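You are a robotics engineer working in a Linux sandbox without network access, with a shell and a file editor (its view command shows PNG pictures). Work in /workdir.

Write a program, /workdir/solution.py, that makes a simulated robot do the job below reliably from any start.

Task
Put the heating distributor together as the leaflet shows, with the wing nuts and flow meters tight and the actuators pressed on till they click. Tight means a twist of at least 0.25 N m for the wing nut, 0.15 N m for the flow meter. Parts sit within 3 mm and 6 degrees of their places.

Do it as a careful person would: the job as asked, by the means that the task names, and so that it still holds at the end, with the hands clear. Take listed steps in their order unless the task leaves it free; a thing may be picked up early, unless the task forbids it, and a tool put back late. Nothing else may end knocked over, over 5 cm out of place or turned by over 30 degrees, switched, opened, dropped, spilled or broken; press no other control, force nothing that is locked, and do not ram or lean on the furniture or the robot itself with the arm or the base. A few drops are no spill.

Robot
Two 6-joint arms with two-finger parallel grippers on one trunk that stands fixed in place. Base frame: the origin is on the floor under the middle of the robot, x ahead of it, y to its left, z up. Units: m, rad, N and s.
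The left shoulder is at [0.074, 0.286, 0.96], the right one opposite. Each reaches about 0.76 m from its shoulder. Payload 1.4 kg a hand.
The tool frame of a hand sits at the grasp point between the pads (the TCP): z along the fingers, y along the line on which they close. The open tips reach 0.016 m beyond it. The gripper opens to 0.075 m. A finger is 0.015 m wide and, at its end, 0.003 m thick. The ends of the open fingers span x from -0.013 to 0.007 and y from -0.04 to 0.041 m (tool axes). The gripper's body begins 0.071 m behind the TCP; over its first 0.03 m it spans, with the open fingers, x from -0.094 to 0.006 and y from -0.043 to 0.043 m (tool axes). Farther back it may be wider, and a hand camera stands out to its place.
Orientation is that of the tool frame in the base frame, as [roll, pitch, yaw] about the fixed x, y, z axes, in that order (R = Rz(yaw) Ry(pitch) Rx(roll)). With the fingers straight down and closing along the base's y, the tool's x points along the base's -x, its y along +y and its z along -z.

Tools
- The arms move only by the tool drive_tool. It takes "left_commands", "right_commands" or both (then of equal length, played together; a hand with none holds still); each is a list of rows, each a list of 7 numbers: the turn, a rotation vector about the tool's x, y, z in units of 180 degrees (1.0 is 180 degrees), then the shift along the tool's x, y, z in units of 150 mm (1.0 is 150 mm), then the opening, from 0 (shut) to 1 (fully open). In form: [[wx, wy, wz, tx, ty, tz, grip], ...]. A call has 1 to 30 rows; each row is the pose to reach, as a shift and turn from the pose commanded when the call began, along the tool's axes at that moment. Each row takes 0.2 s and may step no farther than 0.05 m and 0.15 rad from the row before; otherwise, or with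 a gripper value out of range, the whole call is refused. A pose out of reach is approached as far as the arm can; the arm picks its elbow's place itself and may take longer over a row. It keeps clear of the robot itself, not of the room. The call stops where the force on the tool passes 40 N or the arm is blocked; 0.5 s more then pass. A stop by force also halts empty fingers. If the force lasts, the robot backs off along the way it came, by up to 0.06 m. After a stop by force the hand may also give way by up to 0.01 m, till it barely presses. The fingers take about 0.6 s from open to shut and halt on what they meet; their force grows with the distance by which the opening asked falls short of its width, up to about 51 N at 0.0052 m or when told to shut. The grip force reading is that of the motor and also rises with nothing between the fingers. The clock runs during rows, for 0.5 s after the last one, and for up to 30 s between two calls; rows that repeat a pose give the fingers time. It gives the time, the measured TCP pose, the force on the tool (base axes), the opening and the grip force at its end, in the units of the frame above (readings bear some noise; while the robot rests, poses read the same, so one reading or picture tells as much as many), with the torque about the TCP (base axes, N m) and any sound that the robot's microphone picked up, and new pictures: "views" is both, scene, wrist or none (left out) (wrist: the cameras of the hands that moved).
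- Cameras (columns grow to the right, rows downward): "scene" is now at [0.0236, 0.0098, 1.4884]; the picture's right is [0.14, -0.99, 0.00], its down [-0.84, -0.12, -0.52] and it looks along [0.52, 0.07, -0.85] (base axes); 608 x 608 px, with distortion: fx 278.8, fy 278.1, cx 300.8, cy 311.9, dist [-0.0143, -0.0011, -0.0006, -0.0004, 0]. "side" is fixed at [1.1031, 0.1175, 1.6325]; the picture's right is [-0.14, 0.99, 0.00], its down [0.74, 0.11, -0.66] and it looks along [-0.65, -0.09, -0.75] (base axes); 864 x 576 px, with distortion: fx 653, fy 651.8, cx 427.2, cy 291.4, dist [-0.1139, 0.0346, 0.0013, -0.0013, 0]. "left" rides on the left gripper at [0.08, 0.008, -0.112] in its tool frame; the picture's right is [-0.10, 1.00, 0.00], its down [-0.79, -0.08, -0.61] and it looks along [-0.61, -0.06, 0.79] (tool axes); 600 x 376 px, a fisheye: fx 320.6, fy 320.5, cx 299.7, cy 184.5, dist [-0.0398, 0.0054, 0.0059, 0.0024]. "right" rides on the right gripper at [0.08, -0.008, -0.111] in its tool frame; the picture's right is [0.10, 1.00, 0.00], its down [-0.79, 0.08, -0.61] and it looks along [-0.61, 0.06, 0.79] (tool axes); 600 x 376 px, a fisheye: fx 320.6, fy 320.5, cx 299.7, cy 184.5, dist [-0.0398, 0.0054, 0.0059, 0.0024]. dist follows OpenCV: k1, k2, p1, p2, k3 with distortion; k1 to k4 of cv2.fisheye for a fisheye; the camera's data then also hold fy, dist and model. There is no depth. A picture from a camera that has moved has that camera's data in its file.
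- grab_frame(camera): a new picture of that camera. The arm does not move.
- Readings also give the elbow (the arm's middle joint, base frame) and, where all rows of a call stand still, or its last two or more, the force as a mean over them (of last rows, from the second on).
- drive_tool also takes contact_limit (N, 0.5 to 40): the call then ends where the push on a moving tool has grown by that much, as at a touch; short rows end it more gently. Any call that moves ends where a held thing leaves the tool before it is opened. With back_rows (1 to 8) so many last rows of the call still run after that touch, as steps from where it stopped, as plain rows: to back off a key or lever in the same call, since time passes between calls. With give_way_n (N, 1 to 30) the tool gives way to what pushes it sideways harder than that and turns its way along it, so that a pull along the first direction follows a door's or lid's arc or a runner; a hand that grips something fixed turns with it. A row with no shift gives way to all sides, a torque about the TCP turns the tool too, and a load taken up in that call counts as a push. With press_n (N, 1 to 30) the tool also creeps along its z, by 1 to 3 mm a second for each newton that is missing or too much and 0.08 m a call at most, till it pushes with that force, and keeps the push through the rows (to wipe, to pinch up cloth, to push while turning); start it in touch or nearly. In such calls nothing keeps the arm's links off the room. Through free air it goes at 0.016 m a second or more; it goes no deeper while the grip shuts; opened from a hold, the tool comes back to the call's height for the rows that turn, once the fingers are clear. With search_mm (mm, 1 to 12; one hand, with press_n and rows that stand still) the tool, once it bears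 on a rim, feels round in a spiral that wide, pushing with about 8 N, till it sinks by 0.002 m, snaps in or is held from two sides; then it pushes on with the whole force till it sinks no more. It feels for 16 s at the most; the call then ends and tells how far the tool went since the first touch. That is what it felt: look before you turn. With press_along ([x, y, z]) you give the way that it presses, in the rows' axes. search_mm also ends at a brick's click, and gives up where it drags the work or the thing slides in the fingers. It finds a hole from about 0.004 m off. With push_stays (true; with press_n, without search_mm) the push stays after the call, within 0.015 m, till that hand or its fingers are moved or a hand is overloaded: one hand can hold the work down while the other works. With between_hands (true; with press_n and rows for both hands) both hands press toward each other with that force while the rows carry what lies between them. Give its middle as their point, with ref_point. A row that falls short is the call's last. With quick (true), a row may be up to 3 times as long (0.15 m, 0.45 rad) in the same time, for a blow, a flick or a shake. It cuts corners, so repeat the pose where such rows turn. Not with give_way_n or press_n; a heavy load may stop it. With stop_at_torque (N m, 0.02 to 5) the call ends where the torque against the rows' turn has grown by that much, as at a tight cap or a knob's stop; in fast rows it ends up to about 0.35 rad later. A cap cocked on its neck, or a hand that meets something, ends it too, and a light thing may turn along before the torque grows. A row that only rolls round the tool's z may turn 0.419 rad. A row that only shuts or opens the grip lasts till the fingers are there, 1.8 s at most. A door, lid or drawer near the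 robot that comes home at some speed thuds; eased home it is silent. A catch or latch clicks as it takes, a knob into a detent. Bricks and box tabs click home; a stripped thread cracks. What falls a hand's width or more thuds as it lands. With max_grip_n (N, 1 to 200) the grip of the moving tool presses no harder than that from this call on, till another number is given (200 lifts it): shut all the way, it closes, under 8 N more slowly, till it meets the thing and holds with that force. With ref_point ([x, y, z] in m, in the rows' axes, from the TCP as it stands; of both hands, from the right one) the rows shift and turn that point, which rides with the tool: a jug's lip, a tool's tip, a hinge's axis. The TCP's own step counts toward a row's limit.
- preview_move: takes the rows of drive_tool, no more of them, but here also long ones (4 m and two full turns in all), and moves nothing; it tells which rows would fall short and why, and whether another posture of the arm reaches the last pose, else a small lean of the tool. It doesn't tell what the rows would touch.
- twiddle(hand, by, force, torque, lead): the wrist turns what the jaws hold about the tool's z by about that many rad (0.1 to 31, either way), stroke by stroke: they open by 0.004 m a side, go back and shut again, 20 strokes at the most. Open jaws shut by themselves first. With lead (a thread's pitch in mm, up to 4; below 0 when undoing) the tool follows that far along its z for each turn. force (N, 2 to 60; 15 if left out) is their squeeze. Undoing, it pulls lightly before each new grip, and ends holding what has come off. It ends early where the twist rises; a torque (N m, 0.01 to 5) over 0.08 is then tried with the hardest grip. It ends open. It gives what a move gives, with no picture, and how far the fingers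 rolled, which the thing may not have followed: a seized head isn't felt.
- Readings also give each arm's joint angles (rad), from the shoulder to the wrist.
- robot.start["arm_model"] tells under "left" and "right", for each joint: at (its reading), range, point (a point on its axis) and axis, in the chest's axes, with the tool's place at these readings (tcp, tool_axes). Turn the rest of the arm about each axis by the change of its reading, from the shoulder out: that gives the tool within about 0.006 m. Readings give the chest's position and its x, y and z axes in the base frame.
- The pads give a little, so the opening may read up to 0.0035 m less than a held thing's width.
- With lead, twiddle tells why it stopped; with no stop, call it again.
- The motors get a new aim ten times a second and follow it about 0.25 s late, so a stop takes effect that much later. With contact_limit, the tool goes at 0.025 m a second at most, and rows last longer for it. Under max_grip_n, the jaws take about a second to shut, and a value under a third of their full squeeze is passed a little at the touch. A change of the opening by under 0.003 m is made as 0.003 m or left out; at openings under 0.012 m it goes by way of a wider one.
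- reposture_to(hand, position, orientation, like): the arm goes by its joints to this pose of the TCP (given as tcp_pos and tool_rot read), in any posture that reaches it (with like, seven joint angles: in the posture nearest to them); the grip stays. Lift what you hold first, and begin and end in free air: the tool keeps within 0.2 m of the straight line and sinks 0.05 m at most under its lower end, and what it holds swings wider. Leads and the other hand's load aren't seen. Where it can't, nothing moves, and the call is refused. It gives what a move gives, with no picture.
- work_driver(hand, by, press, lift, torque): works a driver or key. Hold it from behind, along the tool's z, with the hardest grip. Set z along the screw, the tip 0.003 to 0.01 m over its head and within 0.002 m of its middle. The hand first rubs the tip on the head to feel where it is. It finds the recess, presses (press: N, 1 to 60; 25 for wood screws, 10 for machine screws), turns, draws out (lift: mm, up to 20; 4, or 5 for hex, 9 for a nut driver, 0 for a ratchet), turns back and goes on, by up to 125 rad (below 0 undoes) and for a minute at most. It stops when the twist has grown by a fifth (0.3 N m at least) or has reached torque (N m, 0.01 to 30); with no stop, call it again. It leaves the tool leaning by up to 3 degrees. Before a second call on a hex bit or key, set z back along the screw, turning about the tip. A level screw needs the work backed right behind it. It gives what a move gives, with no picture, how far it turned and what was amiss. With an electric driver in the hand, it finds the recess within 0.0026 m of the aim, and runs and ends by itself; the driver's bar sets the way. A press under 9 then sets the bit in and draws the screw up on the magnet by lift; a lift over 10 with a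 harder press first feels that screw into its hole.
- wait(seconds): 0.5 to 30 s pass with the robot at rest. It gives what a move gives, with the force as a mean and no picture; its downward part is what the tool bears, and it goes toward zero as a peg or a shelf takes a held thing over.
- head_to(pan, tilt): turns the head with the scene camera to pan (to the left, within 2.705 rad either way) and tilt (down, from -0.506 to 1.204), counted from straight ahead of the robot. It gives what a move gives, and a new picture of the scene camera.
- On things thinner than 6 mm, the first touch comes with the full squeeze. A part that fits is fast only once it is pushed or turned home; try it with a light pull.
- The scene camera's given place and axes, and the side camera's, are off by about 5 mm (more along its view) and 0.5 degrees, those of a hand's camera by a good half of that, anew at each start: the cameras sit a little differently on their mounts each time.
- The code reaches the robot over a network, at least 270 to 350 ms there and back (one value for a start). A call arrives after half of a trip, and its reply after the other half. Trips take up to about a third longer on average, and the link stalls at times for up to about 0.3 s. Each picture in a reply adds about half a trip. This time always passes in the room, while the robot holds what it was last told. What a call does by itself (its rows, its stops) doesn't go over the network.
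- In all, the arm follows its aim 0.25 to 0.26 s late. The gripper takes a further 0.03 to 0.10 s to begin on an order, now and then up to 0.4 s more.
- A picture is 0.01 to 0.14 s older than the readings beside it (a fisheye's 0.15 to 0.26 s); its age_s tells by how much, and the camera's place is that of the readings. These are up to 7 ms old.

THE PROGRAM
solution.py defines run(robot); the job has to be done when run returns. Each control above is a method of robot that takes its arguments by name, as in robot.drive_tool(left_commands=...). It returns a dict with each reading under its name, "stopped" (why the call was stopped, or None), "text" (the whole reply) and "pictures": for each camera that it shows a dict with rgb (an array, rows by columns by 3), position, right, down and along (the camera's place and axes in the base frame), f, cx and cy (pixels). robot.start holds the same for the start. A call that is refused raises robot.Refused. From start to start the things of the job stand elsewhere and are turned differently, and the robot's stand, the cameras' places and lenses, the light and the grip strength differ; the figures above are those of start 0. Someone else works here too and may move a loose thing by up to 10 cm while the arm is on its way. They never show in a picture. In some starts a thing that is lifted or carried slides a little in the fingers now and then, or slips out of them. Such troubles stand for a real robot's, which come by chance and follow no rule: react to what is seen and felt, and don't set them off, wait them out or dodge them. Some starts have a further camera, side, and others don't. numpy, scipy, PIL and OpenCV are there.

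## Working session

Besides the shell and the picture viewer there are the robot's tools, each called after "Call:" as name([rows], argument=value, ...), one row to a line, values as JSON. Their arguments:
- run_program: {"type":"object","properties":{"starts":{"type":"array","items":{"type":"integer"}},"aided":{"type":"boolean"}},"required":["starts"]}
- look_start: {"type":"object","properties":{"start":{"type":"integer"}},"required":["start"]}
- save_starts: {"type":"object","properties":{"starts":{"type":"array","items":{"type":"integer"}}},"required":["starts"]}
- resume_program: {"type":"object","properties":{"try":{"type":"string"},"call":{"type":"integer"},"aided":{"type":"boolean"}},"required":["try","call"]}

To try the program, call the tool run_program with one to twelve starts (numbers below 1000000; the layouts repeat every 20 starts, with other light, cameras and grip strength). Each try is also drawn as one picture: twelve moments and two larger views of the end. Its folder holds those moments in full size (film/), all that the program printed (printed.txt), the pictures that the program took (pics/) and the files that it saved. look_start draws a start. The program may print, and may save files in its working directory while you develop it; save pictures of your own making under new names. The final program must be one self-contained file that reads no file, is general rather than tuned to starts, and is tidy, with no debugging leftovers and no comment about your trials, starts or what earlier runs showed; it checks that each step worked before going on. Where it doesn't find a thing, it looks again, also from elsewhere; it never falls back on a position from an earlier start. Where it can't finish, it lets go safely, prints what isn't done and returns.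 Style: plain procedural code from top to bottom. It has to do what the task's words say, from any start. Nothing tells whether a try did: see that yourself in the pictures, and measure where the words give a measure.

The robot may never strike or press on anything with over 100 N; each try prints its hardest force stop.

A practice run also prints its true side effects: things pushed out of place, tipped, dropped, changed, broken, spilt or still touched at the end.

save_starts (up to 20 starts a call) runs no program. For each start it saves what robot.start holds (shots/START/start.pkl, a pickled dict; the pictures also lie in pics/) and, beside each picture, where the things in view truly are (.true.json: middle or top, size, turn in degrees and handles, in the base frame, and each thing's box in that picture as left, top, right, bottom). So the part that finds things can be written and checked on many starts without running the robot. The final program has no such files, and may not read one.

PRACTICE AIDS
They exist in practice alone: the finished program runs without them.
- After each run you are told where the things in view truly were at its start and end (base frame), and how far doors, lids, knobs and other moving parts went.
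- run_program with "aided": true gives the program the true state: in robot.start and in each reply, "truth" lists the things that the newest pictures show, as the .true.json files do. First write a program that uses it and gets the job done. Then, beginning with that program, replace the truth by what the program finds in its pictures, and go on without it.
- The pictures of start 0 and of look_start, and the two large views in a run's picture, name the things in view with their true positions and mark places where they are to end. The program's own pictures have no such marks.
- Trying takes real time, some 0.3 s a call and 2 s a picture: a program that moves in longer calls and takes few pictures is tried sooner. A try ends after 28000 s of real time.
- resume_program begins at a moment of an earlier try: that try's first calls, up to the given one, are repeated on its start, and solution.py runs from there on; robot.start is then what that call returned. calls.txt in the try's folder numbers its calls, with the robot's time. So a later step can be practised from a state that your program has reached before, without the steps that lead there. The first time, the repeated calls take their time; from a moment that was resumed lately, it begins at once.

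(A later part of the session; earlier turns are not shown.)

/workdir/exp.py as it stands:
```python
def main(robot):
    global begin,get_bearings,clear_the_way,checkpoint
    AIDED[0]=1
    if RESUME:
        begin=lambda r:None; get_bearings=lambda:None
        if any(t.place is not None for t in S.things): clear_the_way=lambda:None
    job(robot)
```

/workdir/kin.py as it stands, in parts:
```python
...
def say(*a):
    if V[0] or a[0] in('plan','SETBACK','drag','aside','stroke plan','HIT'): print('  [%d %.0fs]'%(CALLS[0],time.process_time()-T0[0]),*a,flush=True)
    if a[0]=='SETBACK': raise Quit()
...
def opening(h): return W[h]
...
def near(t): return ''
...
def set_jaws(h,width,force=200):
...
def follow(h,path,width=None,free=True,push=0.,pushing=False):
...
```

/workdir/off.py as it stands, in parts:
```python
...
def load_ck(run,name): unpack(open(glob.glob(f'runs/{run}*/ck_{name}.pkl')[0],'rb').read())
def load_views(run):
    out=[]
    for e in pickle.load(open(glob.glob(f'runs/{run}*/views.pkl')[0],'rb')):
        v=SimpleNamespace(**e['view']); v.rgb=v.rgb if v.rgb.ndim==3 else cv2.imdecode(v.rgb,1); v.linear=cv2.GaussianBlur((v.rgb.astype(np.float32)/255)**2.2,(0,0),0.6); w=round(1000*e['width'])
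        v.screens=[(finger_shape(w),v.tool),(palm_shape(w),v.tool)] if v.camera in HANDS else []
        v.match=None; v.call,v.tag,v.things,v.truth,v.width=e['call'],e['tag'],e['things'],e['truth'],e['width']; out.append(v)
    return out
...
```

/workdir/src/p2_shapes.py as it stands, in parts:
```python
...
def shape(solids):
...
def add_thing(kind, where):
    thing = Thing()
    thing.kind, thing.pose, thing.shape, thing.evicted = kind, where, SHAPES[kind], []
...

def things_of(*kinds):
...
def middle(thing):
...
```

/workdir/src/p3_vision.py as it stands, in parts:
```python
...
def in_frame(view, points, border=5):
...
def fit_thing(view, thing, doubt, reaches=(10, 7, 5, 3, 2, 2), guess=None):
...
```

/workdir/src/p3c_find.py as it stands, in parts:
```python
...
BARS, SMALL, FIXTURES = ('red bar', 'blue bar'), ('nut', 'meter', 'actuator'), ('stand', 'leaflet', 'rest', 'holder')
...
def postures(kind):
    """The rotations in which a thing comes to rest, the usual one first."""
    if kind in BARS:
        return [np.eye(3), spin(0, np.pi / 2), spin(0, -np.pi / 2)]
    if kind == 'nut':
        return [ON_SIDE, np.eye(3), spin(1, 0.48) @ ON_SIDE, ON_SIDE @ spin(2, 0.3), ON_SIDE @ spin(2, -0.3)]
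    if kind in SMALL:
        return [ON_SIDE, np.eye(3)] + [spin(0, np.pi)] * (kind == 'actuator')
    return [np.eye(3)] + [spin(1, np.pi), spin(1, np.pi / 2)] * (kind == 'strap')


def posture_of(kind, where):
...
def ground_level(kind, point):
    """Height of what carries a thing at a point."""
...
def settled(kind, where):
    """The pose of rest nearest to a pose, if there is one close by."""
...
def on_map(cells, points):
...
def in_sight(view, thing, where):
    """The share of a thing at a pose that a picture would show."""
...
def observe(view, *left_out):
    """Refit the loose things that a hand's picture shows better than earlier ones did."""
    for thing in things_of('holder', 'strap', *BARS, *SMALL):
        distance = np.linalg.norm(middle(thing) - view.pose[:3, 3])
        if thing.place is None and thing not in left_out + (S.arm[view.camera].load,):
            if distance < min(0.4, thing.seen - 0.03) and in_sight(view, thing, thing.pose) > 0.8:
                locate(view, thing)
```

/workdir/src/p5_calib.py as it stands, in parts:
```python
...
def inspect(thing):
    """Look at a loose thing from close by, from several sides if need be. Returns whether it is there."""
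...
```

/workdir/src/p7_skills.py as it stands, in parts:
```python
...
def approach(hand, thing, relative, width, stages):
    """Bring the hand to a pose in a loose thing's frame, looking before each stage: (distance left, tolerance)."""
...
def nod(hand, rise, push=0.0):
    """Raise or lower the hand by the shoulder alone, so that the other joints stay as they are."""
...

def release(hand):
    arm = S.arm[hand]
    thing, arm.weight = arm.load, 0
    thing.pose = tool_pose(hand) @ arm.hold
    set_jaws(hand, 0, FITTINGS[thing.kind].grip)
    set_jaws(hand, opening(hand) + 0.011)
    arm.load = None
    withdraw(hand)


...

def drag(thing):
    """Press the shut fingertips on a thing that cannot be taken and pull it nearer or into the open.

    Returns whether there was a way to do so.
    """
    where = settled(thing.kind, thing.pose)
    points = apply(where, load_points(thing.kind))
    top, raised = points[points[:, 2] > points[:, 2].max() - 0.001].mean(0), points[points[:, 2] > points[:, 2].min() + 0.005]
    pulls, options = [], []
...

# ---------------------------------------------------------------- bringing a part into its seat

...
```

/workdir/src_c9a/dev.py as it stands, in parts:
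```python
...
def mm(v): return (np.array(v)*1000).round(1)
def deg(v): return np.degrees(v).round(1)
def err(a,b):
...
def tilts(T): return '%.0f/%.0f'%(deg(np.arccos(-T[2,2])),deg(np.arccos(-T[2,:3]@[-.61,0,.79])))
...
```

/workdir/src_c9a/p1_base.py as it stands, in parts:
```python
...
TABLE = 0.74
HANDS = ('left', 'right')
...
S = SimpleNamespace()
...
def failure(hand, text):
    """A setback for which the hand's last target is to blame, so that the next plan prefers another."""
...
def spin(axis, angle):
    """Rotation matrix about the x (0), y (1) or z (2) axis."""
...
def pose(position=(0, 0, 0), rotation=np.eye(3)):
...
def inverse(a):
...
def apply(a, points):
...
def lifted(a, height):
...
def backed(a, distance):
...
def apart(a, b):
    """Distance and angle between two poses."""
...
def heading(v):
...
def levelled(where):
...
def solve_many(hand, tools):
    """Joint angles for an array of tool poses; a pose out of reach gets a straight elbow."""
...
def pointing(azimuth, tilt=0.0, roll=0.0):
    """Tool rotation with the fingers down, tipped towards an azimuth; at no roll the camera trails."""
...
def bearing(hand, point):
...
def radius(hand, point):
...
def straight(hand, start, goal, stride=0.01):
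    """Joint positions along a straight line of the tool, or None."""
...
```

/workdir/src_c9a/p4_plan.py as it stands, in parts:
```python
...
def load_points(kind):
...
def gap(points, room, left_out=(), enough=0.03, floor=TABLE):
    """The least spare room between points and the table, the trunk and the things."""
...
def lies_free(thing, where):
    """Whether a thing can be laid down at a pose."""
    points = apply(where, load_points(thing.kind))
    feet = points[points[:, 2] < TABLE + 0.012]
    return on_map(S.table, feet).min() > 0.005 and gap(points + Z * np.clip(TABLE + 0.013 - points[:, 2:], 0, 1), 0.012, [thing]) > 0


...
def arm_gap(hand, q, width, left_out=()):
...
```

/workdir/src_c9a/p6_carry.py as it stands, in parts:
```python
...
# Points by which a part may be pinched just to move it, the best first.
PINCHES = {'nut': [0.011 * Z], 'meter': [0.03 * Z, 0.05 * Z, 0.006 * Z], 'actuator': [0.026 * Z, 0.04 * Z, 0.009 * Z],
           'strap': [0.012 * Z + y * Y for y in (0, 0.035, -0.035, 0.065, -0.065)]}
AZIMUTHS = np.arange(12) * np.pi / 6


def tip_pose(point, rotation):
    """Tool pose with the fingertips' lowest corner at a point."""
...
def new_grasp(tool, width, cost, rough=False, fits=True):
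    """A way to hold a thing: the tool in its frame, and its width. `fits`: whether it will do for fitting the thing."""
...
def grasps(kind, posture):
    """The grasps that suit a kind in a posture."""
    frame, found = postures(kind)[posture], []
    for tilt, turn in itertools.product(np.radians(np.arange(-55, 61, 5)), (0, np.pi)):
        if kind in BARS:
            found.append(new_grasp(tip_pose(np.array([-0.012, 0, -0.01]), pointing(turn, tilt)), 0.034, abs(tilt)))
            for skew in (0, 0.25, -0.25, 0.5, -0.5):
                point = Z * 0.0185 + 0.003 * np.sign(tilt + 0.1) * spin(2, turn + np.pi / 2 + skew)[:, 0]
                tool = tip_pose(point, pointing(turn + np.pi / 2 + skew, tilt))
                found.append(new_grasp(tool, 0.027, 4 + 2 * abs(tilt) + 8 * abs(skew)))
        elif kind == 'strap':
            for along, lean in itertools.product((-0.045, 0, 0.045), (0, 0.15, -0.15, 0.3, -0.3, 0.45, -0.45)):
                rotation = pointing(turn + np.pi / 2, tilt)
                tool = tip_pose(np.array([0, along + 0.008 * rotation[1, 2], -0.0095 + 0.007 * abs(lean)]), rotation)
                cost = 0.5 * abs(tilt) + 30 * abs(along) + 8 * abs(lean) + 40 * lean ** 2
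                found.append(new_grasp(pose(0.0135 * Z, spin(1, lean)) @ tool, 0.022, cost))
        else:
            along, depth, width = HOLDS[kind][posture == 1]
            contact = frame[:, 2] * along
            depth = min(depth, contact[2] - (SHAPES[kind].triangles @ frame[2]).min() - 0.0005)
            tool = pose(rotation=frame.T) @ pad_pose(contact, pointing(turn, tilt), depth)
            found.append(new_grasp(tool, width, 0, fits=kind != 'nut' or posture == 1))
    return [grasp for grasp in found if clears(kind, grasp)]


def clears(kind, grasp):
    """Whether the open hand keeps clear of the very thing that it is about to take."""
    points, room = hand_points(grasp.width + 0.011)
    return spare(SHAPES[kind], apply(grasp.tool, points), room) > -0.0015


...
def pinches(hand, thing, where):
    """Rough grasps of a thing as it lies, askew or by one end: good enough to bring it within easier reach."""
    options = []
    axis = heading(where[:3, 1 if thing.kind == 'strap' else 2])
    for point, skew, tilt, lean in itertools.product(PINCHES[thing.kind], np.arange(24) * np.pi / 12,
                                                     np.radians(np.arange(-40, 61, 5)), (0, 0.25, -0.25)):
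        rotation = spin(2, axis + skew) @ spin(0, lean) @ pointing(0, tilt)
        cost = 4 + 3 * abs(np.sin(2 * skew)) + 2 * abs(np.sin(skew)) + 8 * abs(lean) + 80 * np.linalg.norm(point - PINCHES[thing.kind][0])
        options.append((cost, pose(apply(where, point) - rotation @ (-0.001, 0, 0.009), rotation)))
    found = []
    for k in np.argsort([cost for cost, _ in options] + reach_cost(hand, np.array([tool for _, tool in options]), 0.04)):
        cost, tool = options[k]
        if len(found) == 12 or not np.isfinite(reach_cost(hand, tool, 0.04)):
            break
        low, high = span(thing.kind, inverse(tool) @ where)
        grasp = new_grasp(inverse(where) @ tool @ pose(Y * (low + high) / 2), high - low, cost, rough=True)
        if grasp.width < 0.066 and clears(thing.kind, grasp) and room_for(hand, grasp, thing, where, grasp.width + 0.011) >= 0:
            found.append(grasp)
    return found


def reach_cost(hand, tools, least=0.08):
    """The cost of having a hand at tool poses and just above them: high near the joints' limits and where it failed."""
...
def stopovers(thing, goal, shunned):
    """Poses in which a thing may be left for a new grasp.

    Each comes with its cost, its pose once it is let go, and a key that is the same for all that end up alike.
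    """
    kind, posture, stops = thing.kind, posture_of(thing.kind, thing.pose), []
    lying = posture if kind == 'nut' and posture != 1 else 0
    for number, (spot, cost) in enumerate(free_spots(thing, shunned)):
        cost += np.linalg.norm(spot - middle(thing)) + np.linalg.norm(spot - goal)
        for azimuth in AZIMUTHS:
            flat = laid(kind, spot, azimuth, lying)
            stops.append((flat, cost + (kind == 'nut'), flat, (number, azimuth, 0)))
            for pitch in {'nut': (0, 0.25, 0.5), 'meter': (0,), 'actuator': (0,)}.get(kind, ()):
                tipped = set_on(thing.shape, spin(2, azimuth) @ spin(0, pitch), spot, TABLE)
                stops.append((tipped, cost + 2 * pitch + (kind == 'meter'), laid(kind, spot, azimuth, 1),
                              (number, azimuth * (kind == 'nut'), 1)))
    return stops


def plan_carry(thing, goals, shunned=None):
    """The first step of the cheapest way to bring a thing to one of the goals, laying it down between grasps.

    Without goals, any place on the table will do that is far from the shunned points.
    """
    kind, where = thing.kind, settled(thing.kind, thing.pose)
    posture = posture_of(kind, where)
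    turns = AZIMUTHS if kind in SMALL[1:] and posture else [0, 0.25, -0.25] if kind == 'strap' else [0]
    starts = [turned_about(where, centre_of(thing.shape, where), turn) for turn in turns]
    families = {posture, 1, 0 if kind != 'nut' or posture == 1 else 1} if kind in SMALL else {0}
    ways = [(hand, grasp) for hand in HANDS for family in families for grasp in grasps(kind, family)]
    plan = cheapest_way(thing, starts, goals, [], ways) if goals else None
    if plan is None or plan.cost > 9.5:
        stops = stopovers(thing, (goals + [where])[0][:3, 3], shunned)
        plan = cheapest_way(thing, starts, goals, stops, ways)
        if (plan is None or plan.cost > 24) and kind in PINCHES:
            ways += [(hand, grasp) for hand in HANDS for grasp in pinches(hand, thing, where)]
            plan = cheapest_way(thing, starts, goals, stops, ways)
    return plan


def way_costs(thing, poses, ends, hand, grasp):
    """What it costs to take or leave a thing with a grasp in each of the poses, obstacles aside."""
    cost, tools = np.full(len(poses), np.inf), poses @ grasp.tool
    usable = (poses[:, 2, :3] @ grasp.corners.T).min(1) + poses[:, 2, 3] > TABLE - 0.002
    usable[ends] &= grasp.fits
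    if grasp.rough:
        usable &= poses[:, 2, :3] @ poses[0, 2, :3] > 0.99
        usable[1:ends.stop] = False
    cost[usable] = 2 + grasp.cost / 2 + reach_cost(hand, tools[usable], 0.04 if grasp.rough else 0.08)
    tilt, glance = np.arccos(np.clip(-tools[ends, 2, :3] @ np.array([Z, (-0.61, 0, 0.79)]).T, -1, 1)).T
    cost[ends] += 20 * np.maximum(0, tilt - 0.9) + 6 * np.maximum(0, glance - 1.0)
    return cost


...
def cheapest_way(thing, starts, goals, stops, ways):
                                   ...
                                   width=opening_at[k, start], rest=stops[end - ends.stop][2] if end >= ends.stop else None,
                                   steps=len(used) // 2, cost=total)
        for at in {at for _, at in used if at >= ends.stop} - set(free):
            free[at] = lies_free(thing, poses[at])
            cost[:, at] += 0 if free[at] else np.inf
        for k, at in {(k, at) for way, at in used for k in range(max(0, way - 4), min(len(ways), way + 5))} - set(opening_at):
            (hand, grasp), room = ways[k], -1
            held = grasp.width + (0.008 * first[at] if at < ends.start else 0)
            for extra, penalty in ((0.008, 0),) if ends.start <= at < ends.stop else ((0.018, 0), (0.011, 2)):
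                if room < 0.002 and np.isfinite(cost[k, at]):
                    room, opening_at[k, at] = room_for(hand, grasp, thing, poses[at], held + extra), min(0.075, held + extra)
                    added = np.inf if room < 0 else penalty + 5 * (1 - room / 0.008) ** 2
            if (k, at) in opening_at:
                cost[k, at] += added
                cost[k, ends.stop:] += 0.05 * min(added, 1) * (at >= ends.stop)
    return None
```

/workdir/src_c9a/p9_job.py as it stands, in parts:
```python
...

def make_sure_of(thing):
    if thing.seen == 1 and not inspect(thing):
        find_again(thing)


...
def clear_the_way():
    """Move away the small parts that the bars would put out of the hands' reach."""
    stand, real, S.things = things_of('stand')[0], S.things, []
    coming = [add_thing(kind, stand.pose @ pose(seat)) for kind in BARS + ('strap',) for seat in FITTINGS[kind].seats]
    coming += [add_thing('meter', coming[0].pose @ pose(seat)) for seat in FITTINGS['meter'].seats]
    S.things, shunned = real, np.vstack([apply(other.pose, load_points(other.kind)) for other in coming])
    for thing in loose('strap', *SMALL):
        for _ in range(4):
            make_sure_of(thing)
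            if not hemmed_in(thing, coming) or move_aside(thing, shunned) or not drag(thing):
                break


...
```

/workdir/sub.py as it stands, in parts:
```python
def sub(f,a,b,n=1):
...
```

```bash
cd /workdir; cat > t.py <<'E'
exec(open('sub.py').read())
f='p6_carry.py'
sub(f,"'meter': [0.03 * Z, 0.05 * Z, 0.006 * Z]","'meter': [0.03 * Z, 0.046 * Z, 0.057 * Z, 0.006 * Z]")
sub(f,"""        if kind in BARS:
            found.append(new_grasp(tip_pose(np.array([-0.012""","""        if kind in BARS and posture:
            tools = [pose(rotation=frame.T) @ tip_pose(np.array([x, 0, -0.004]), pointing(turn, tilt))
                     for x in np.arange(-0.033, -0.016, 0.001)]
            found.append(max((new_grasp(tool, 0.034, abs(tilt), fits=False) for tool in tools), key=lambda grasp: leeway(kind, grasp)))
        elif kind in BARS:
            found.append(new_grasp(tip_pose(np.array([-0.012""")
sub(f,"if clears(kind, grasp)]","if leeway(kind, grasp) > 0]")
sub(f,'''def clears(kind, grasp):
    """Whether the open hand keeps clear of the very thing that it is about to take."""''','''def leeway(kind, grasp):
    """The room between the open hand and the very thing that it is about to take."""''')
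sub(f,"apply(grasp.tool, points), room) > -0.0015","apply(grasp.tool, points), room) + 0.0015")
sub(f,"grasp.width < 0.066 and clears(thing.kind, grasp) and","grasp.width < 0.066 and leeway(thing.kind, grasp) > 0 and")
sub(f,'''    """Rough grasps of a thing as it lies, askew or by one end: good enough to bring it within easier reach."""
    options = []
    axis = heading(where[:3, 1 if thing.kind == 'strap' else 2])
''','''    """Rough grasps of a thing as it lies, askew or by one end: good enough to bring it within easier reach.

    A wing nut is only pinched about square: by its wings, or by the faces of its hub above them.
    """
    options, lying = [], abs(where[2, 2]) < 0.7
    axis = heading(where[:3, 1 if thing.kind == 'strap' else 2 if lying else 0])
''')
sub(f,"""        options.append((cost, pose(apply(where, point) - rotation @ (-0.001, 0, 0.009), rotation)))
""","""        contact = apply(where, point)
        if thing.kind == 'nut' and lying and abs(np.sin(skew)) > 0.9:
            contact = apply(where, 0.0046 * Z) + 0.008 * Z
        if thing.kind != 'nut' or abs(np.sin(2 * skew)) < 0.6:
            options.append((cost, pose(contact - rotation @ (-0.001, 0, 0.009), rotation)))
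""")
sub(f,"""                              (number, azimuth * (kind == 'nut'), 1)))
    return stops""","""                              (number, azimuth * (kind == 'nut'), 1)))
    return stops + cradles(thing) if kind in BARS else stops


def cradles(bar):
    \"\"\"Stopovers on the rest, where a bar that is set down on a lower edge rolls upright.\"\"\"
    stops = []
    for side, turn in itertools.product((-0.044, 0.044), (0, np.pi)):
        upright = things_of('rest')[0].pose @ pose((0, side, 0.051), spin(2, turn))
        for roll in (0, 0.25, -0.25, 0.35, -0.35, 0.45, -0.45, 0.55, -0.55):
            edge = np.array([0, -0.0145 * np.sign(roll), -0.017])
            stops.append((upright @ pose(edge, spin(0, roll)) @ pose(-edge), 1 + 6 * roll ** 2, upright, ('rest', side, turn)))
    return stops""")
sub(f,"if kind in SMALL else {0}\n","if kind in SMALL else {0, posture * (kind in BARS)}\n")
sub(f,"""    usable[ends] &= grasp.fits
""","""    usable[ends] &= grasp.fits
    if grasp.fits and thing.kind in BARS:
        usable &= poses[:, 2, 2] > 0.975
""")
sub(f,"""            for extra, penalty in ((0.008, 0),) if ends.start <= at < ends.stop else ((0.018, 0), (0.011, 2)):
""","""            extras = ((0.008, 0),) if ends.start <= at < ends.stop else ((0.018, 0), (0.011, 2))
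            for extra, penalty in ((ROLLING_ROOM, 0),) if thing.kind in BARS and at >= ends.stop and not restful[at] else extras:
""")
sub(f,"AZIMUTHS = np.arange(12) * np.pi / 6\n","AZIMUTHS = np.arange(12) * np.pi / 6\nROLLING_ROOM = 0.026\n")
sub('p4_plan.py',"""    feet = points[points[:, 2] < TABLE + 0.012]
    return on_map(S.table, feet).min() > 0.005 and gap(points + Z * np.clip(TABLE + 0.013 - points[:, 2:], 0, 1), 0.012, [thing]) > 0
""","""    if thing.kind in BARS and ground_level(thing.kind, where[:3, 3]) > TABLE:
        return gap(points, 0.005, [thing] + things_of('rest')) > 0
    feet = points[points[:, 2] < TABLE + 0.012]
    return on_map(S.table, feet).min() > 0.005 and gap(points + Z * np.clip(TABLE + 0.013 - points[:, 2:], 0, 1), 0.012, [thing]) > 0
""")
f='p7_skills.py'
sub(f,"def release(hand):","def release(hand, extra=0.011):")
sub(f,"set_jaws(hand, opening(hand) + 0.011)\n    arm.load = None","set_jaws(hand, opening(hand) + extra)\n    arm.load = None")
sub(f,"""    release(hand)
    thing.pose, thing.seen = rest, 1.0""","""    release(hand, ROLLING_ROOM if thing.kind in BARS and apart(where, rest)[1] > 0.1 else 0.011)
    thing.pose, thing.seen = rest, 1.0""")
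s=open('src/'+f).read(); a=s.index('def drag(thing):'); b=s.index('# ---------------------------------------------------------------- bringing a part into its seat')
s=s[:a]+'''def nudges(thing, where):
    """Ways to move a thing with a fingertip, on top of it or behind it: (cost, start, stroke, push, the thing's shift)."""
    points, found = apply(where, load_points(thing.kind)), []
    top, raised = points[points[:, 2] > points[:, 2].max() - 0.001].mean(0), points[points[:, 2] > points[:, 2].min() + 0.005]
    for way in np.array([spin(2, angle)[:, 0] for angle in np.arange(24) * np.pi / 12]):
        rolling = np.linalg.norm(np.cross(way, where[:3, 2])) if thing.kind in SMALL[1:] else 0
        behind = np.r_[top[:2], points[:, 2].min() + 0.005] - way * (((top - points) @ way).max() + 0.014)
        for start, length, push in ((top, 0.06 - 0.045 * rolling ** 2, 3), (behind, 0.06, 0), (behind, 0.035, 0)):
            rooms = [gap(raised + way * length * k / 4, 0, [thing], 0.04, 0) for k in range(5)]
            if min(rooms) > min(0.004, rooms[0] - 0.001) and on_map(S.table, top + way * length) > 0.04 + 0.05 * rolling:
                nearer = [max(0.5, min(radius(hand, point) for hand in HANDS)) for point in (top, top + way * length)]
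                cost = 100 * (nearer[1] - nearer[0] + rooms[0] - rooms[-1]) + (2 * rolling if push else 1)
                found.append((cost, start, way * (length + 0.012 * (not push)), push, way * length))
    return found


def drag(thing):
    """Bring a thing that cannot be taken nearer or into the open with the shut fingertips. Returns whether it could."""
    where, options = settled(thing.kind, thing.pose), []
    attitudes = np.radians(list(itertools.product(range(-120, 121, 15), range(0, 73, 6), (0, 45, -45, 90, -90, 105, -105))))
    for hand in HANDS if thing.kind not in BARS else ():
        rotations = np.array([pointing(bearing(hand, middle(thing)) + swing, tilt, roll) for swing, tilt, roll in attitudes])
        lowest = [-0.001, 0, 0.015] - np.clip(4 * rotations[:, 2], -1, 1) * [0.0065, 0.003, 0]
        hands = np.array([pose(-rotation @ corner, rotation) for rotation, corner in zip(rotations, lowest)])
        awkward = 0.5 * np.abs(attitudes[:, 0]) + attitudes[:, 1] + np.abs(np.cos(attitudes[:, 2]))
        for cost, start, stroke, push, moved in nudges(thing, where):
            tools = pose(start) @ hands
            costs = cost + awkward + 2 * np.maximum(reach_cost(hand, tools, 0.03), reach_cost(hand, pose(stroke) @ tools, 0.03))
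            options += [(costs[k], hand, tools[k], stroke, push, moved) for k in np.argsort(costs)[:200] if np.isfinite(costs[k])]
    for _, hand, tool, stroke, push, moved in sorted(options, key=lambda option: option[0]):
        stages = [(pose(stroke * k / 4) @ tool, [thing] * bool(k or push)) for k in range(5)] + [(backed(tool, 0.025), [])]
        if all(arm_gap(hand, solve_many(hand, stage), 0, left_out) > 0.001 for stage, left_out in stages):
            say('drag', thing.kind, hand, tilts(tool), push, mm(stroke))
            relative = inverse(where) @ lifted(tool, 0.007 * bool(push))
            approach(hand, thing, relative, 0, [(0.01, 0.002), (0, 0.0015)])
            tool, thing.seen = lifted(thing.pose @ relative, -0.007 * bool(push)), 1.0
            path = straight(hand, tool, pose(stroke) @ tool, 0.004)
            if path is None:
                raise failure(hand, 'the %s is out of reach' % thing.kind)
            follow(hand, [solve_many(hand, tool)] * 4, free=False, push=push)
            follow(hand, path, free=False, push=push, pushing=True)
            nod(hand, 0.03)
            thing.pose = pose(moved) @ thing.pose
            say('dragged', near(thing))
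            return True
    return False


'''+s[b:]
open('src/'+f,'w').write(s)
sub('p3c_find.py',"things_of('holder', 'strap', *BARS, *SMALL):\n        distance","things_of('holder', 'rest', 'strap', *BARS, *SMALL):\n        distance")
E
python3 t.py; cat off.py | head -30; export OMP_NUM_THREADS=1; (timeout 500 python3 kin.py 12 4 > t1.txt 2>&1 &  timeout 500 python3 kin.py 15 19 > t2.txt 2>&1; wait); cat t1.txt t2.txt | grep -v -e 'plan [an]' -e 'plan [a-z]* [a-z]* [12]  ' -e 'plan meter [a-z]* [0-9.]* ' | cut -c1-200 | head -50
```

```text
"""offline helpers: import * gives the program's namespace plus stored views"""
import glob,pickle
for _f in sorted(glob.glob('src/p*.py'))+['src/dev.py']: exec(compile(open(_f).read(),_f,'exec'))
S.balance={}
def load_ck(run,name): unpack(open(glob.glob(f'runs/{run}*/ck_{name}.pkl')[0],'rb').read())
def load_views(run):
    out=[]
    for e in pickle.load(open(glob.glob(f'runs/{run}*/views.pkl')[0],'rb')):
        v=SimpleNamespace(**e['view']); v.rgb=v.rgb if v.rgb.ndim==3 else cv2.imdecode(v.rgb,1); v.linear=cv2.GaussianBlur((v.rgb.astype(np.float32)/255)**2.2,(0,0),0.6); w=round(1000*e['width'])
        v.screens=[(finger_shape(w),v.tool),(palm_shape(w),v.tool)] if v.camera in HANDS else []
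        v.match=None; v.call,v.tag,v.things,v.truth,v.width=e['call'],e['tag'],e['things'],e['truth'],e['width']; out.append(v)
    return out
def grid(ims,cols,f='v/a.png'):
    H=max(i.shape[0] for i in ims); W=max(i.shape[1] for i in ims)
    ims=[cv2.copyMakeBorder(i,0,H-i.shape[0],0,W-i.shape[1],0) for i in ims]
    while len(ims)%cols: ims.append(ims[0]*0)
    cv2.imwrite(f,np.vstack([np.hstack(ims[i:i+cols]) for i in range(0,len(ims),cols)]))
def label(im,t): return cv2.putText(np.ascontiguousarray(im),str(t),(3,14),0,.5,(0,255,255))
layout 12 {}
  [0 1s] aside nut left False [0.34   0.2894 0.7483]
  [16 1s] aside actuator left False [0.3137 0.38   0.7601]
  [33 3s] plan red bar left 1  0.034 [-8.  0.  6.] 0.0 5/43 -> 5/43 [0.493 0.194 0.807] 4.1
  [51 4s] plan blue bar left 2  0.034 [-20. -12.   0.] -0.0 32/70 -> 69/83 [0.4858 0.4625 0.7956] 16.4
  [66 4s] plan blue bar left 1  0.027 [-0. -3. 36.] 0.0 20/58 -> 20/58 [0.495 0.084 0.807] 8.8
  end 778 calls 38 s
layout 4 {}
  [0 2s] aside meter right True [ 0.61   -0.228   0.7531]
  [15 3s] aside meter left True [0.5823 0.324  0.7531]
  [32 4s] plan red bar left 1  0.027 [ 0.  4. 35.] 0.0 25/13 -> 25/13 [0.562 0.101 0.807] 9.6
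  [51 4s] plan blue bar left 1  0.027 [ -0. -10.  34.] 0.0 5/33 -> 5/33 [0.562 0.211 0.807] 9.5
  end 796 calls 34 s
layout 15 {}
  [0 2s] aside meter right False [ 0.578  -0.26    0.7531]
  [17 2s] plan red bar left 1  0.027 [-0. -3. 34.] 0.0 40/78 -> 40/78 [0.6466 0.1389 0.807 ] 11.7
  [36 3s] plan blue bar left 2  0.034 [-30. -12.   0.] 0.0 34/71 -> 74/84 [0.5306 0.3936 0.7949] 11.3
  [52 4s] plan blue bar left 1  0.034 [-9.  0.  7.] 0.0 10/48 -> 10/48 [0.5414 0.1711 0.807 ] 4.9
  end 913 calls 30 s
layout 19 {}
  [0 2s] aside meter right True [ 0.476  -0.3123  0.7531]
  [16 3s] drag meter left 54/62 3 [ 7.5 13.   0. ]
  [27 5s] drag meter left 48/58 3 [-9.9 37.   0. ]
  [37 6s] drag meter left 54/62 3 [ 0.  26.9  0. ]
  [47 7s] aside meter left True [0.446  0.0723 0.7531]
  [63 7s] plan red bar left 1  0.027 [-1. -3. 34.] 0.0 40/78 -> 40/78 [0.645 0.11  0.807] 14.1
  [81 8s] plan blue bar left 1  0.034 [-15.   0.   7.] 0.0 10/48 -> 10/48 [0.535 0.11  0.807] 5.7
  end 852 calls 29 s
```

```bash
cd /workdir; cat src/p3_vision.py | sed -n 60,200p; cat src/dev.py | head -90
```

```text
    flat = undistort(at.reshape(-1, 1, 2), matrix, np.array(lens['dist'], float)).reshape(at.shape)
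    return unit(np.concatenate([flat, np.ones_like(flat[..., :1])], -1)) @ view.pose[:3, :3].T


def on_plane(view, at, height):
    ray = rays(view, at)
    return view.pose[:3, 3] + ray * ((height - view.pose[2, 3]) / np.minimum(ray[..., 2:], -1e-3))


def cast(scene, origin, directions):
    """Distance to and stuff of what rays hit first among (shape, pose) pairs; wood where they hit nothing."""
    nearest, stuff = np.full(len(directions), np.inf), np.full(len(directions), WOOD)
    for form, where in scene:
        start, along = apply(inverse(where), origin), directions @ where[:3, :3] + 1e-12
        ends = np.sort([(form.low - start) / along, (form.high - start) / along], axis=0)
        near = np.nonzero(ends[0].max(1) <= ends[1].min(1))[0]
        slope = along[near] @ form.planes[:, :3].T + 1e-15
        meet = -(form.planes[:, :3] @ start + form.planes[:, 3]) / slope
        enter = np.maximum.reduceat(np.where(slope < 0, meet, -np.inf), form.first, axis=1)
        leave = np.minimum.reduceat(np.where(slope > 0, meet, np.inf), form.first, axis=1)
        enter[(enter > leave) | (enter < 0)] = np.inf
        hit = enter.min(1) < nearest[near]
        nearest[near[hit]], stuff[near[hit]] = enter.min(1)[hit], form.stuff[enter.argmin(1)[hit]]
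    return nearest, stuff


def tints(rgb):
    level = np.log(rgb + 10.0)
    return np.stack([level[..., 0] - level[..., 1], level[..., 2] - level[..., 1], level[..., 1]], -1)


# ---------------------------------------------------------------- fitting a shape's outline to a picture

def outline(view, form, where, others):
    """Visible edge samples between two stuffs: the samples, stuff inside and outside, and the way outwards."""
    edges = form.edges
    sight = edges[:, :3] - apply(inverse(where), view.pose[:3, 3])
    rim = ((sight * edges[:, 6:9]).sum(1) < 0) != ((sight * edges[:, 9:]).sum(1) < 0)
    rim &= in_frame(view, apply(where, edges[:, :3]))
    edges, sight, own = edges[rim], sight[rim], form.edge_stuff[rim]
    distance = np.linalg.norm(sight, axis=1)
    out = unit(np.cross(sight, edges[:, 3:6]))
    out *= np.sign((out * (edges[:, 6:9] + edges[:, 9:])).sum(1) + 1e-9)[:, None]
    probes = np.vstack([unit(sight) + out * k / view.lens['f'] for k in (-0.05, -1.5, 1.5)])
    depth, stuff = cast([(form, where)] + others, view.pose[:3, 3], unit(probes) @ where[:3, :3].T)
    depth, stuff = depth.reshape(3, -1), stuff.reshape(3, -1)
    seen = (depth[0] > distance - 0.002) & (depth[2] > distance - 0.004)
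    seen &= (stuff[0] == own) & (stuff[1] == own) & (stuff[2] != own)
    return edges[seen], own[seen], stuff[2, seen], out[seen]


def find_edges(view, form, where, others, reach):
    """For each outline sample: how the pose moves it, how far off the picture's edge is, and how clear it is."""
    edges, inner, outer, out = outline(view, form, where, others)
    if not len(edges):
        return np.zeros((0, 6)), np.zeros(0), np.zeros(0)
    relative = inverse(view.pose) @ where
    local = apply(relative, edges[:, :3])
    at = project(view, local)
    flow = np.stack([(project(view, local + 1e-5 * relative[:3, k]) - at) / 1e-5 for k in range(3)], -1)
    along = unit(np.einsum('nij,nj->ni', flow, edges[:, 3:6]))
    normal = along[:, ::-1] * [1, -1]
    normal *= np.sign(np.einsum('ni,nij,nj->n', normal, flow, out))[:, None]
    pull = np.einsum('ni,nij->nj', normal, flow)
    steps = np.arange(-reach - 2, reach + 2.1, 0.5)
    line = at[:, None] + steps[:, None] * normal[:, None]
    profile = np.mean([cv2.remap(view.linear, (line + k * along[:, None]).astype(np.float32), None, cv2.INTER_LINEAR,
                                 borderMode=cv2.BORDER_REPLICATE) for k in (-1, 0, 1)], axis=0)
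    shown = 255 * profile ** (1 / 2.2)
    tint, contrast = tints(shown), TINT[inner] - TINT[outer]
    weight = contrast / (SPREAD[inner] ** 2 + SPREAD[outer] ** 2)
    likeness = np.einsum('nsk,nk->ns', tint[:, :-8] - tint[:, 8:], weight / (weight * contrast).sum(1)[:, None])
    slope = np.linalg.norm(profile[:, 5:-3] - profile[:, 3:-5], axis=2)
    sharp = np.linalg.norm(shown[:, 5:-3] - shown[:, 3:-5], axis=2)
    peak = (slope[:, 1:-1] >= slope[:, :-2]) & (slope[:, 1:-1] > slope[:, 2:])
    clear = (np.clip((likeness - 0.15) / 0.4, 0, 1) * sharp / (sharp + 8))[:, 1:-1] * peak
    rows, best = np.arange(len(edges)), (clear * np.exp(-0.5 * (steps[5:-5] / reach) ** 2)).argmax(1)
    a, b, c = (slope[rows, best + k] for k in range(3))
    off = steps[5:-5][best] + 0.5 * np.clip(0.5 * (a - c) / np.minimum(a - 2 * b + c, -1e-6), -1, 1)
    return np.hstack([pull, np.cross(edges[:, :3], pull)]), off, clear[rows, best]


def fit(sightings, guess, doubt, reaches=(10, 7, 5, 3, 2, 2)):
    """Refine a pose. A sighting is (view, shape, shape's pose relative to the fitted one, things in the way).

    `doubt` is the spread of the guess along and about its own axes; the whole outline may also look a little fat
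    or lean. Gives the pose, the share and number of outline samples that agree, and the pose's covariance.
    """
    where, prior = guess, np.diag(1 / np.square([*doubt, 0.7]))
    for reach in reaches:
        parts = []
        for view, form, relative, others in sightings:
            motion, off, clear = find_edges(view, form, where @ relative, others, reach)
            pull = motion[:, :3] @ relative[:3, :3].T
            turn = motion[:, 3:] @ relative[:3, :3].T + np.cross(relative[:3, 3], pull)
            parts.append(np.column_stack([pull, turn, np.ones(len(off)), off, clear]))
        parts = np.vstack(parts)
        motion, off, clear = parts[:, :7], parts[:, 7], parts[:, 8]
        step, strayed = np.zeros(7), np.r_[to_vector(inverse(guess) @ where), 0]
        for scale in np.geomspace(reach, max(0.5, reach / 5), 6):
            weight = clear / (1 + ((off - motion @ step) / scale) ** 2) ** 2 / max(1, reach / 3) ** 2
            information = motion.T @ (motion * weight[:, None]) + prior
            step = np.linalg.solve(information, motion.T @ (weight * off) - prior @ strayed)
        where = where @ from_vector(step[:6])
    hits = ((np.abs(off - motion @ step) < 1) & (clear > 0.2)).sum()
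    return SimpleNamespace(pose=where, share=hits / max(1, len(off)), hits=hits, spread=np.linalg.inv(information)[:6, :6], fat=step[6])


def scene_around(view, *left_out):
    """What may hide a thing or lie behind it in a view."""
    return view.screens + [(thing.shape, thing.pose) for thing in S.things if thing not in left_out]


def fit_thing(view, thing, doubt, reaches=(10, 7, 5, 3, 2, 2), guess=None):
    sighting = (view, thing.shape, np.eye(4), scene_around(view, thing))
    return fit([sighting], thing.pose if guess is None else guess, doubt, reaches)


def find_rim(view, where, radius, reach):
    """Where the rim round a pose's z axis is seen, as a shift along its x and y within `reach`, and how clearly."""
    angles = np.linspace(0, 2 * np.pi, 36, endpoint=False)
    circle = radius * np.column_stack([np.cos(angles), np.sin(angles), 0 * angles])
    shifts = np.stack(np.meshgrid(*[np.arange(-r, r + 1e-6, 0.00025) for r in reach], [0]), -1).reshape(-1, 1, 3)
    rim = pixels(view, apply(where, shifts + circle))
    normal = unit(np.roll(rim, 1, 1) - np.roll(rim, -1, 1))[..., ::-1] * [1, -1]
    shown = np.log(view.linear + 0.003).mean(2)
    inner, outer = [cv2.remap(shown, (rim + side * normal).astype(np.float32), None, cv2.INTER_LINEAR) for side in (-1.1, 1.1)]
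    step = np.abs(ndimage.uniform_filter1d(outer - inner, 3, axis=1, mode='wrap'))
    clear = (step / (step + 0.3)).mean(1)
    return shifts[clear.argmax(), 0], clear.max()


def centred(view, kind, where):
    """A strap's outline tells little about its place along its length: shift its pose to where its hole is seen."""
    if kind != 'strap' or unit(view.pose[:3, 3] - where[:3, 3]) @ where[:3, 2] < 0.35:
        return where
    step, clear = find_rim(view, where @ pose(0.015 * Z), 0.0047, (0.001, 0.016))
    say('rim', mm(step), round(float(clear), 2))
    return where @ pose(step * (clear > (0.38 if abs(step[1]) < 0.004 else 0.45)))


# ======================================================== development aids
import pickle, base64, zlib, time, sys, traceback
np.set_printoptions(precision=4,suppress=True,linewidth=170)
LOGF=None
def say(*a):
    global LOGF
    if LOGF is None: LOGF=open('log.txt','w')
    print('[%d t%.0f]'%(CALLS[0],S.reply['time']),*a,file=LOGF); LOGF.flush()
CALLS=[0]; VIEWS=[]
class Spy:
    def __init__(s,r): s.r=r; s.start=r.start; s.Refused=r.Refused
    def __getattr__(s,n):
        def f(**k):
            out=getattr(s.r,n)(**k); CALLS[0]+=1
            if n=='grab_frame':
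                S.reply['truth']=out.get('truth')

            if out.get('stopped') or 'out of reach' in out.get('text','') or n in('twiddle',) or 'search_mm' in k or any(w in out.get('text','') for w in('sound','click','crack','thud','heard','microphone')):
                say('   >>',n,{a:b for a,b in k.items() if 'commands' not in a},out.get('stopped'),'|',' / '.join(l for l in out['text'].split('\n') if not l.startswith(('left','right','chest','head','time','truth','stopped')))[:600])
            return out
        return f
def mm(v): return (np.array(v)*1000).round(1)
def deg(v): return np.degrees(v).round(1)
def err(a,b):
    return '%s mm %s deg'%(mm(b[:3,3]-a[:3,3]),deg(Rotation.from_matrix(b[:3,:3]@a[:3,:3].T).as_rotvec()))
def force(h): return S.reply.get(h+'_mean force',S.reply[h+'_ft_force']),S.reply[h+'_wrist_torque']
def draw(view,scene,scale=1.0,others=None):
    im=cv2.resize(view.rgb[:,:,::-1],None,fx=scale,fy=scale,interpolation=cv2.INTER_CUBIC)
    for k,(m,T) in enumerate(scene):
        e=outline(view,m,T,view.screens+[s for j,s in enumerate(scene) if j!=k])[0]
        for u,v in pixels(view,apply(T,e[:,:3])).reshape(-1,2):
            cv2.circle(im,(int(((u+.5)*scale-.5)*16),int(((v+.5)*scale-.5)*16)),9,(0,255,0),-1,cv2.LINE_AA,4)
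    return im
def snap(view,tag):
    VIEWS.append(dict(call=CALLS[0],tag=tag,view={k:v for k,v in vars(view).items() if k not in('linear','screens','match')},width=opening(view.camera) if view.camera in HANDS else 0,
        things=[(t.kind,t.pose.copy()) for t in S.things if t.kind in SHAPES],truth=S.reply.get('truth')))
def checkpoint(name):
    keep={k:v for k,v in vars(S).items() if k not in('robot','reply','things','arm')}
    keep['things']=[{k:v for k,v in vars(t).items() if k not in('shape','evicted')} for t in S.things]
    keep['arm']={h:SimpleNamespace(**{**vars(a),'load':None if a.load is None else S.things.index(a.load)}) for h,a in S.arm.items()}
    for k in('table','clutter','bare'): keep[k]=keep[k].clip(-.1,.1).astype(np.float16)
    pickle.dump((CALLS[0],keep),open('ck_%s.pkl'%name,'wb')); say('checkpoint',name)
def unpack(raw):
    CALLS[0],keep=pickle.loads(raw); S.balance={}; vars(S).update(keep); S.things=[]
    for k in('table','clutter','bare'):
        if k in keep: setattr(S,k,keep[k].astype(float))
    for t in keep['things']:
        t=t if isinstance(t,dict) else vars(t)
        if t['kind'] in SHAPES: vars(add_thing(t['kind'],t['pose'])).update({k:v for k,v in t.items() if k!='shape'})
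    for k,v in dict(blanks=[],snapped=False,bare=keep.get('bare',keep['clutter']).astype(float)).items(): vars(S).setdefault(k,v)
    for a in S.arm.values():
        for k,v in dict(failures=[],target=None,taken=a.hold).items(): vars(a).setdefault(k,v)
        a.base=getattr(a,'base',pose(getattr(a,'shift',np.zeros(3)))); a.load=None if a.load is None else S.things[a.load]
def restore(robot,blob):
    unpack(zlib.decompress(base64.b64decode(blob))); S.robot=robot; S.reply=robot.start
NAMES={'distributor stand':'stand','red flow bar':'red bar','blue return bar':'blue bar','clamp strap':'strap','wing nut':'nut','flow meter':'meter','valve actuator':'actuator','meter holder':'holder','bar rest':'rest'}
def truth(kind=None):
    T=S.reply.get('truth') or []
    return [(t['name'],t['centre'],t['yaw'],t['tilt']) for t in T if kind is None or NAMES.get(t['name'])==kind]
job=run
def run(robot):
    robot=Spy(robot)
    try:
        if RESUME: restore(robot,RESUME)
        main(robot)
    except Exception:
        say(traceback.format_exc()); print(traceback.format_exc()[-600:])
    finally:
        for v in VIEWS: v['view']['rgb']=cv2.imencode('.png',v['view']['rgb'])[1]; v['view']['lens']={k:x for k,x in v['view']['lens'].items() if k!='rgb'}
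        pickle.dump(VIEWS,open('views.pkl','wb'))
def near(thing):
    t=min(truth(thing.kind),key=lambda t:np.linalg.norm(np.array(t[1])-middle(thing)),default=None)
    return t and t[1:]
def tilts(T): return '%.0f/%.0f'%(deg(np.arccos(-T[2,2])),deg(np.arccos(-T[2,:3]@[-.61,0,.79])))
def where_truly(h,seat,thing=None):
    if not AIDED[0]: return ''
    thing=thing or S.arm[h].load
    if seat is None and thing.kind!='nut': return ''
    S.robot.grab_frame(camera=h); t=near(thing); b=truth(FITTINGS[thing.kind].base)
    if not t or not b or seat is None: return t
    R=spin(2,np.radians(b[0][2])); c=R.T@(np.array(t[0])-b[0][1])+([0,0,.053] if thing.kind in BARS+('strap','nut') else [-.017,0,-.003])
    return 'true',mm(c-seat[:3,3]),t[1:]
AIDED=[0]
```

```bash
cd /workdir; cat > t.py <<'E'
exec(open('off.py').read())
def say(*a): pass
for run in ('042_start13','042_start3','042_start14','042_start0'):
    load_ck(run,'cal'); V=load_views(run); tr=[t for v in V for t in v.truth or [] if t['name']=='bar rest']
    print(run,tr[0]['centre'] if tr else None,tr[0]['yaw'] if tr else None,things_of('rest')[0].pose[:3,3])
    for v in V:
        if v.tag not in('inspect','locate') or v.call>130: continue
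        S.things=[]; [add_thing(k,p) for k,p in v.things]; r=things_of('rest')[0]; d=np.linalg.norm(middle(r)-v.pose[:3,3])
        if d<.4 and in_frame(v,apply(r.pose,r.shape.corners)).mean()>.7:
            f=fit_thing(v,r,(.006,.006,.001,.004,.004,.03),(14,10,8,5,3,2,2))
            print('  ',v.call,v.tag,round(d,2),round(in_sight(v,r,r.pose),2),round(f.share,2),f.hits,f.pose[:3,3].round(4),deg(heading(f.pose[:3,0])))
E
OMP_NUM_THREADS=1 python3 t.py | head -50
```

```text
042_start13 [0.585, 0.485, 0.76] -10.0 [0.5895 0.4902 0.74  ]
   55 inspect 0.4 0.06 0.88 23 [0.5855 0.4876 0.74  ] -9.2
   57 inspect 0.31 0.39 0.69 47 [0.5829 0.4862 0.7398] -9.4
042_start3 [0.525, 0.531, 0.76] -6.0 [0.5297 0.5258 0.74  ]
   57 inspect 0.4 0.04 0.62 18 [0.527  0.5341 0.7405] -4.9
   59 inspect 0.31 0.42 0.61 49 [0.5263 0.5308 0.7399] -5.8
042_start14 [0.478, 0.427, 0.76] 0.0 [0.479  0.4284 0.74  ]
   76 inspect 0.34 0.43 0.79 104 [0.4786 0.4272 0.74  ] -0.3
042_start0 [0.495, 0.385, 0.76] -16.0 [0.4949 0.3881 0.74  ]
   75 inspect 0.28 0.27 0.82 59 [0.4982 0.3843 0.74  ] -16.2
   115 locate 0.25 0.23 0.53 35 [0.4985 0.3862 0.7398] -15.7
   118 locate 0.23 0.23 0.65 31 [0.4978 0.3862 0.7394] -16.0
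```

```bash
cd /workdir; cat > t.py <<'E'
exec(open('sub.py').read())
sub('p3c_find.py',"""    for thing in things_of('holder', 'rest', 'strap', *BARS, *SMALL):
""","""    for rest in things_of('rest'):
        if np.linalg.norm(middle(rest) - view.pose[:3, 3]) < 0.36 and in_frame(view, apply(rest.pose, rest.shape.corners)).mean() > 0.7:
            found = fit_thing(view, rest, (0.006, 0.006, 0.001, 0.004, 0.004, 0.03), (14, 10, 8, 5, 3, 2, 2))
            say('rest', round(found.share, 2), found.hits, err(rest.pose, found.pose))
            rest.pose = levelled(found.pose) if found.share > 0.45 and found.hits > 35 else rest.pose
    for thing in things_of('holder', 'strap', *BARS, *SMALL):
""")
sub('p9_job.py',"""        for _ in range(4):
            make_sure_of(thing)""","""        for _ in range(8):
            make_sure_of(thing)""")
sub('p9_job.py',"""def make_sure_of(thing):
    if thing.seen == 1 and not inspect(thing):""","""def make_sure_of(thing):
    doubtful = thing.seen == 1 or thing.kind in BARS and posture_of(thing.kind, thing.pose)
    if doubtful and not inspect(thing):""")
E
python3 t.py
python3 build.py exp.py; python3 -c "import solution"
```

```text
(no output)
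```

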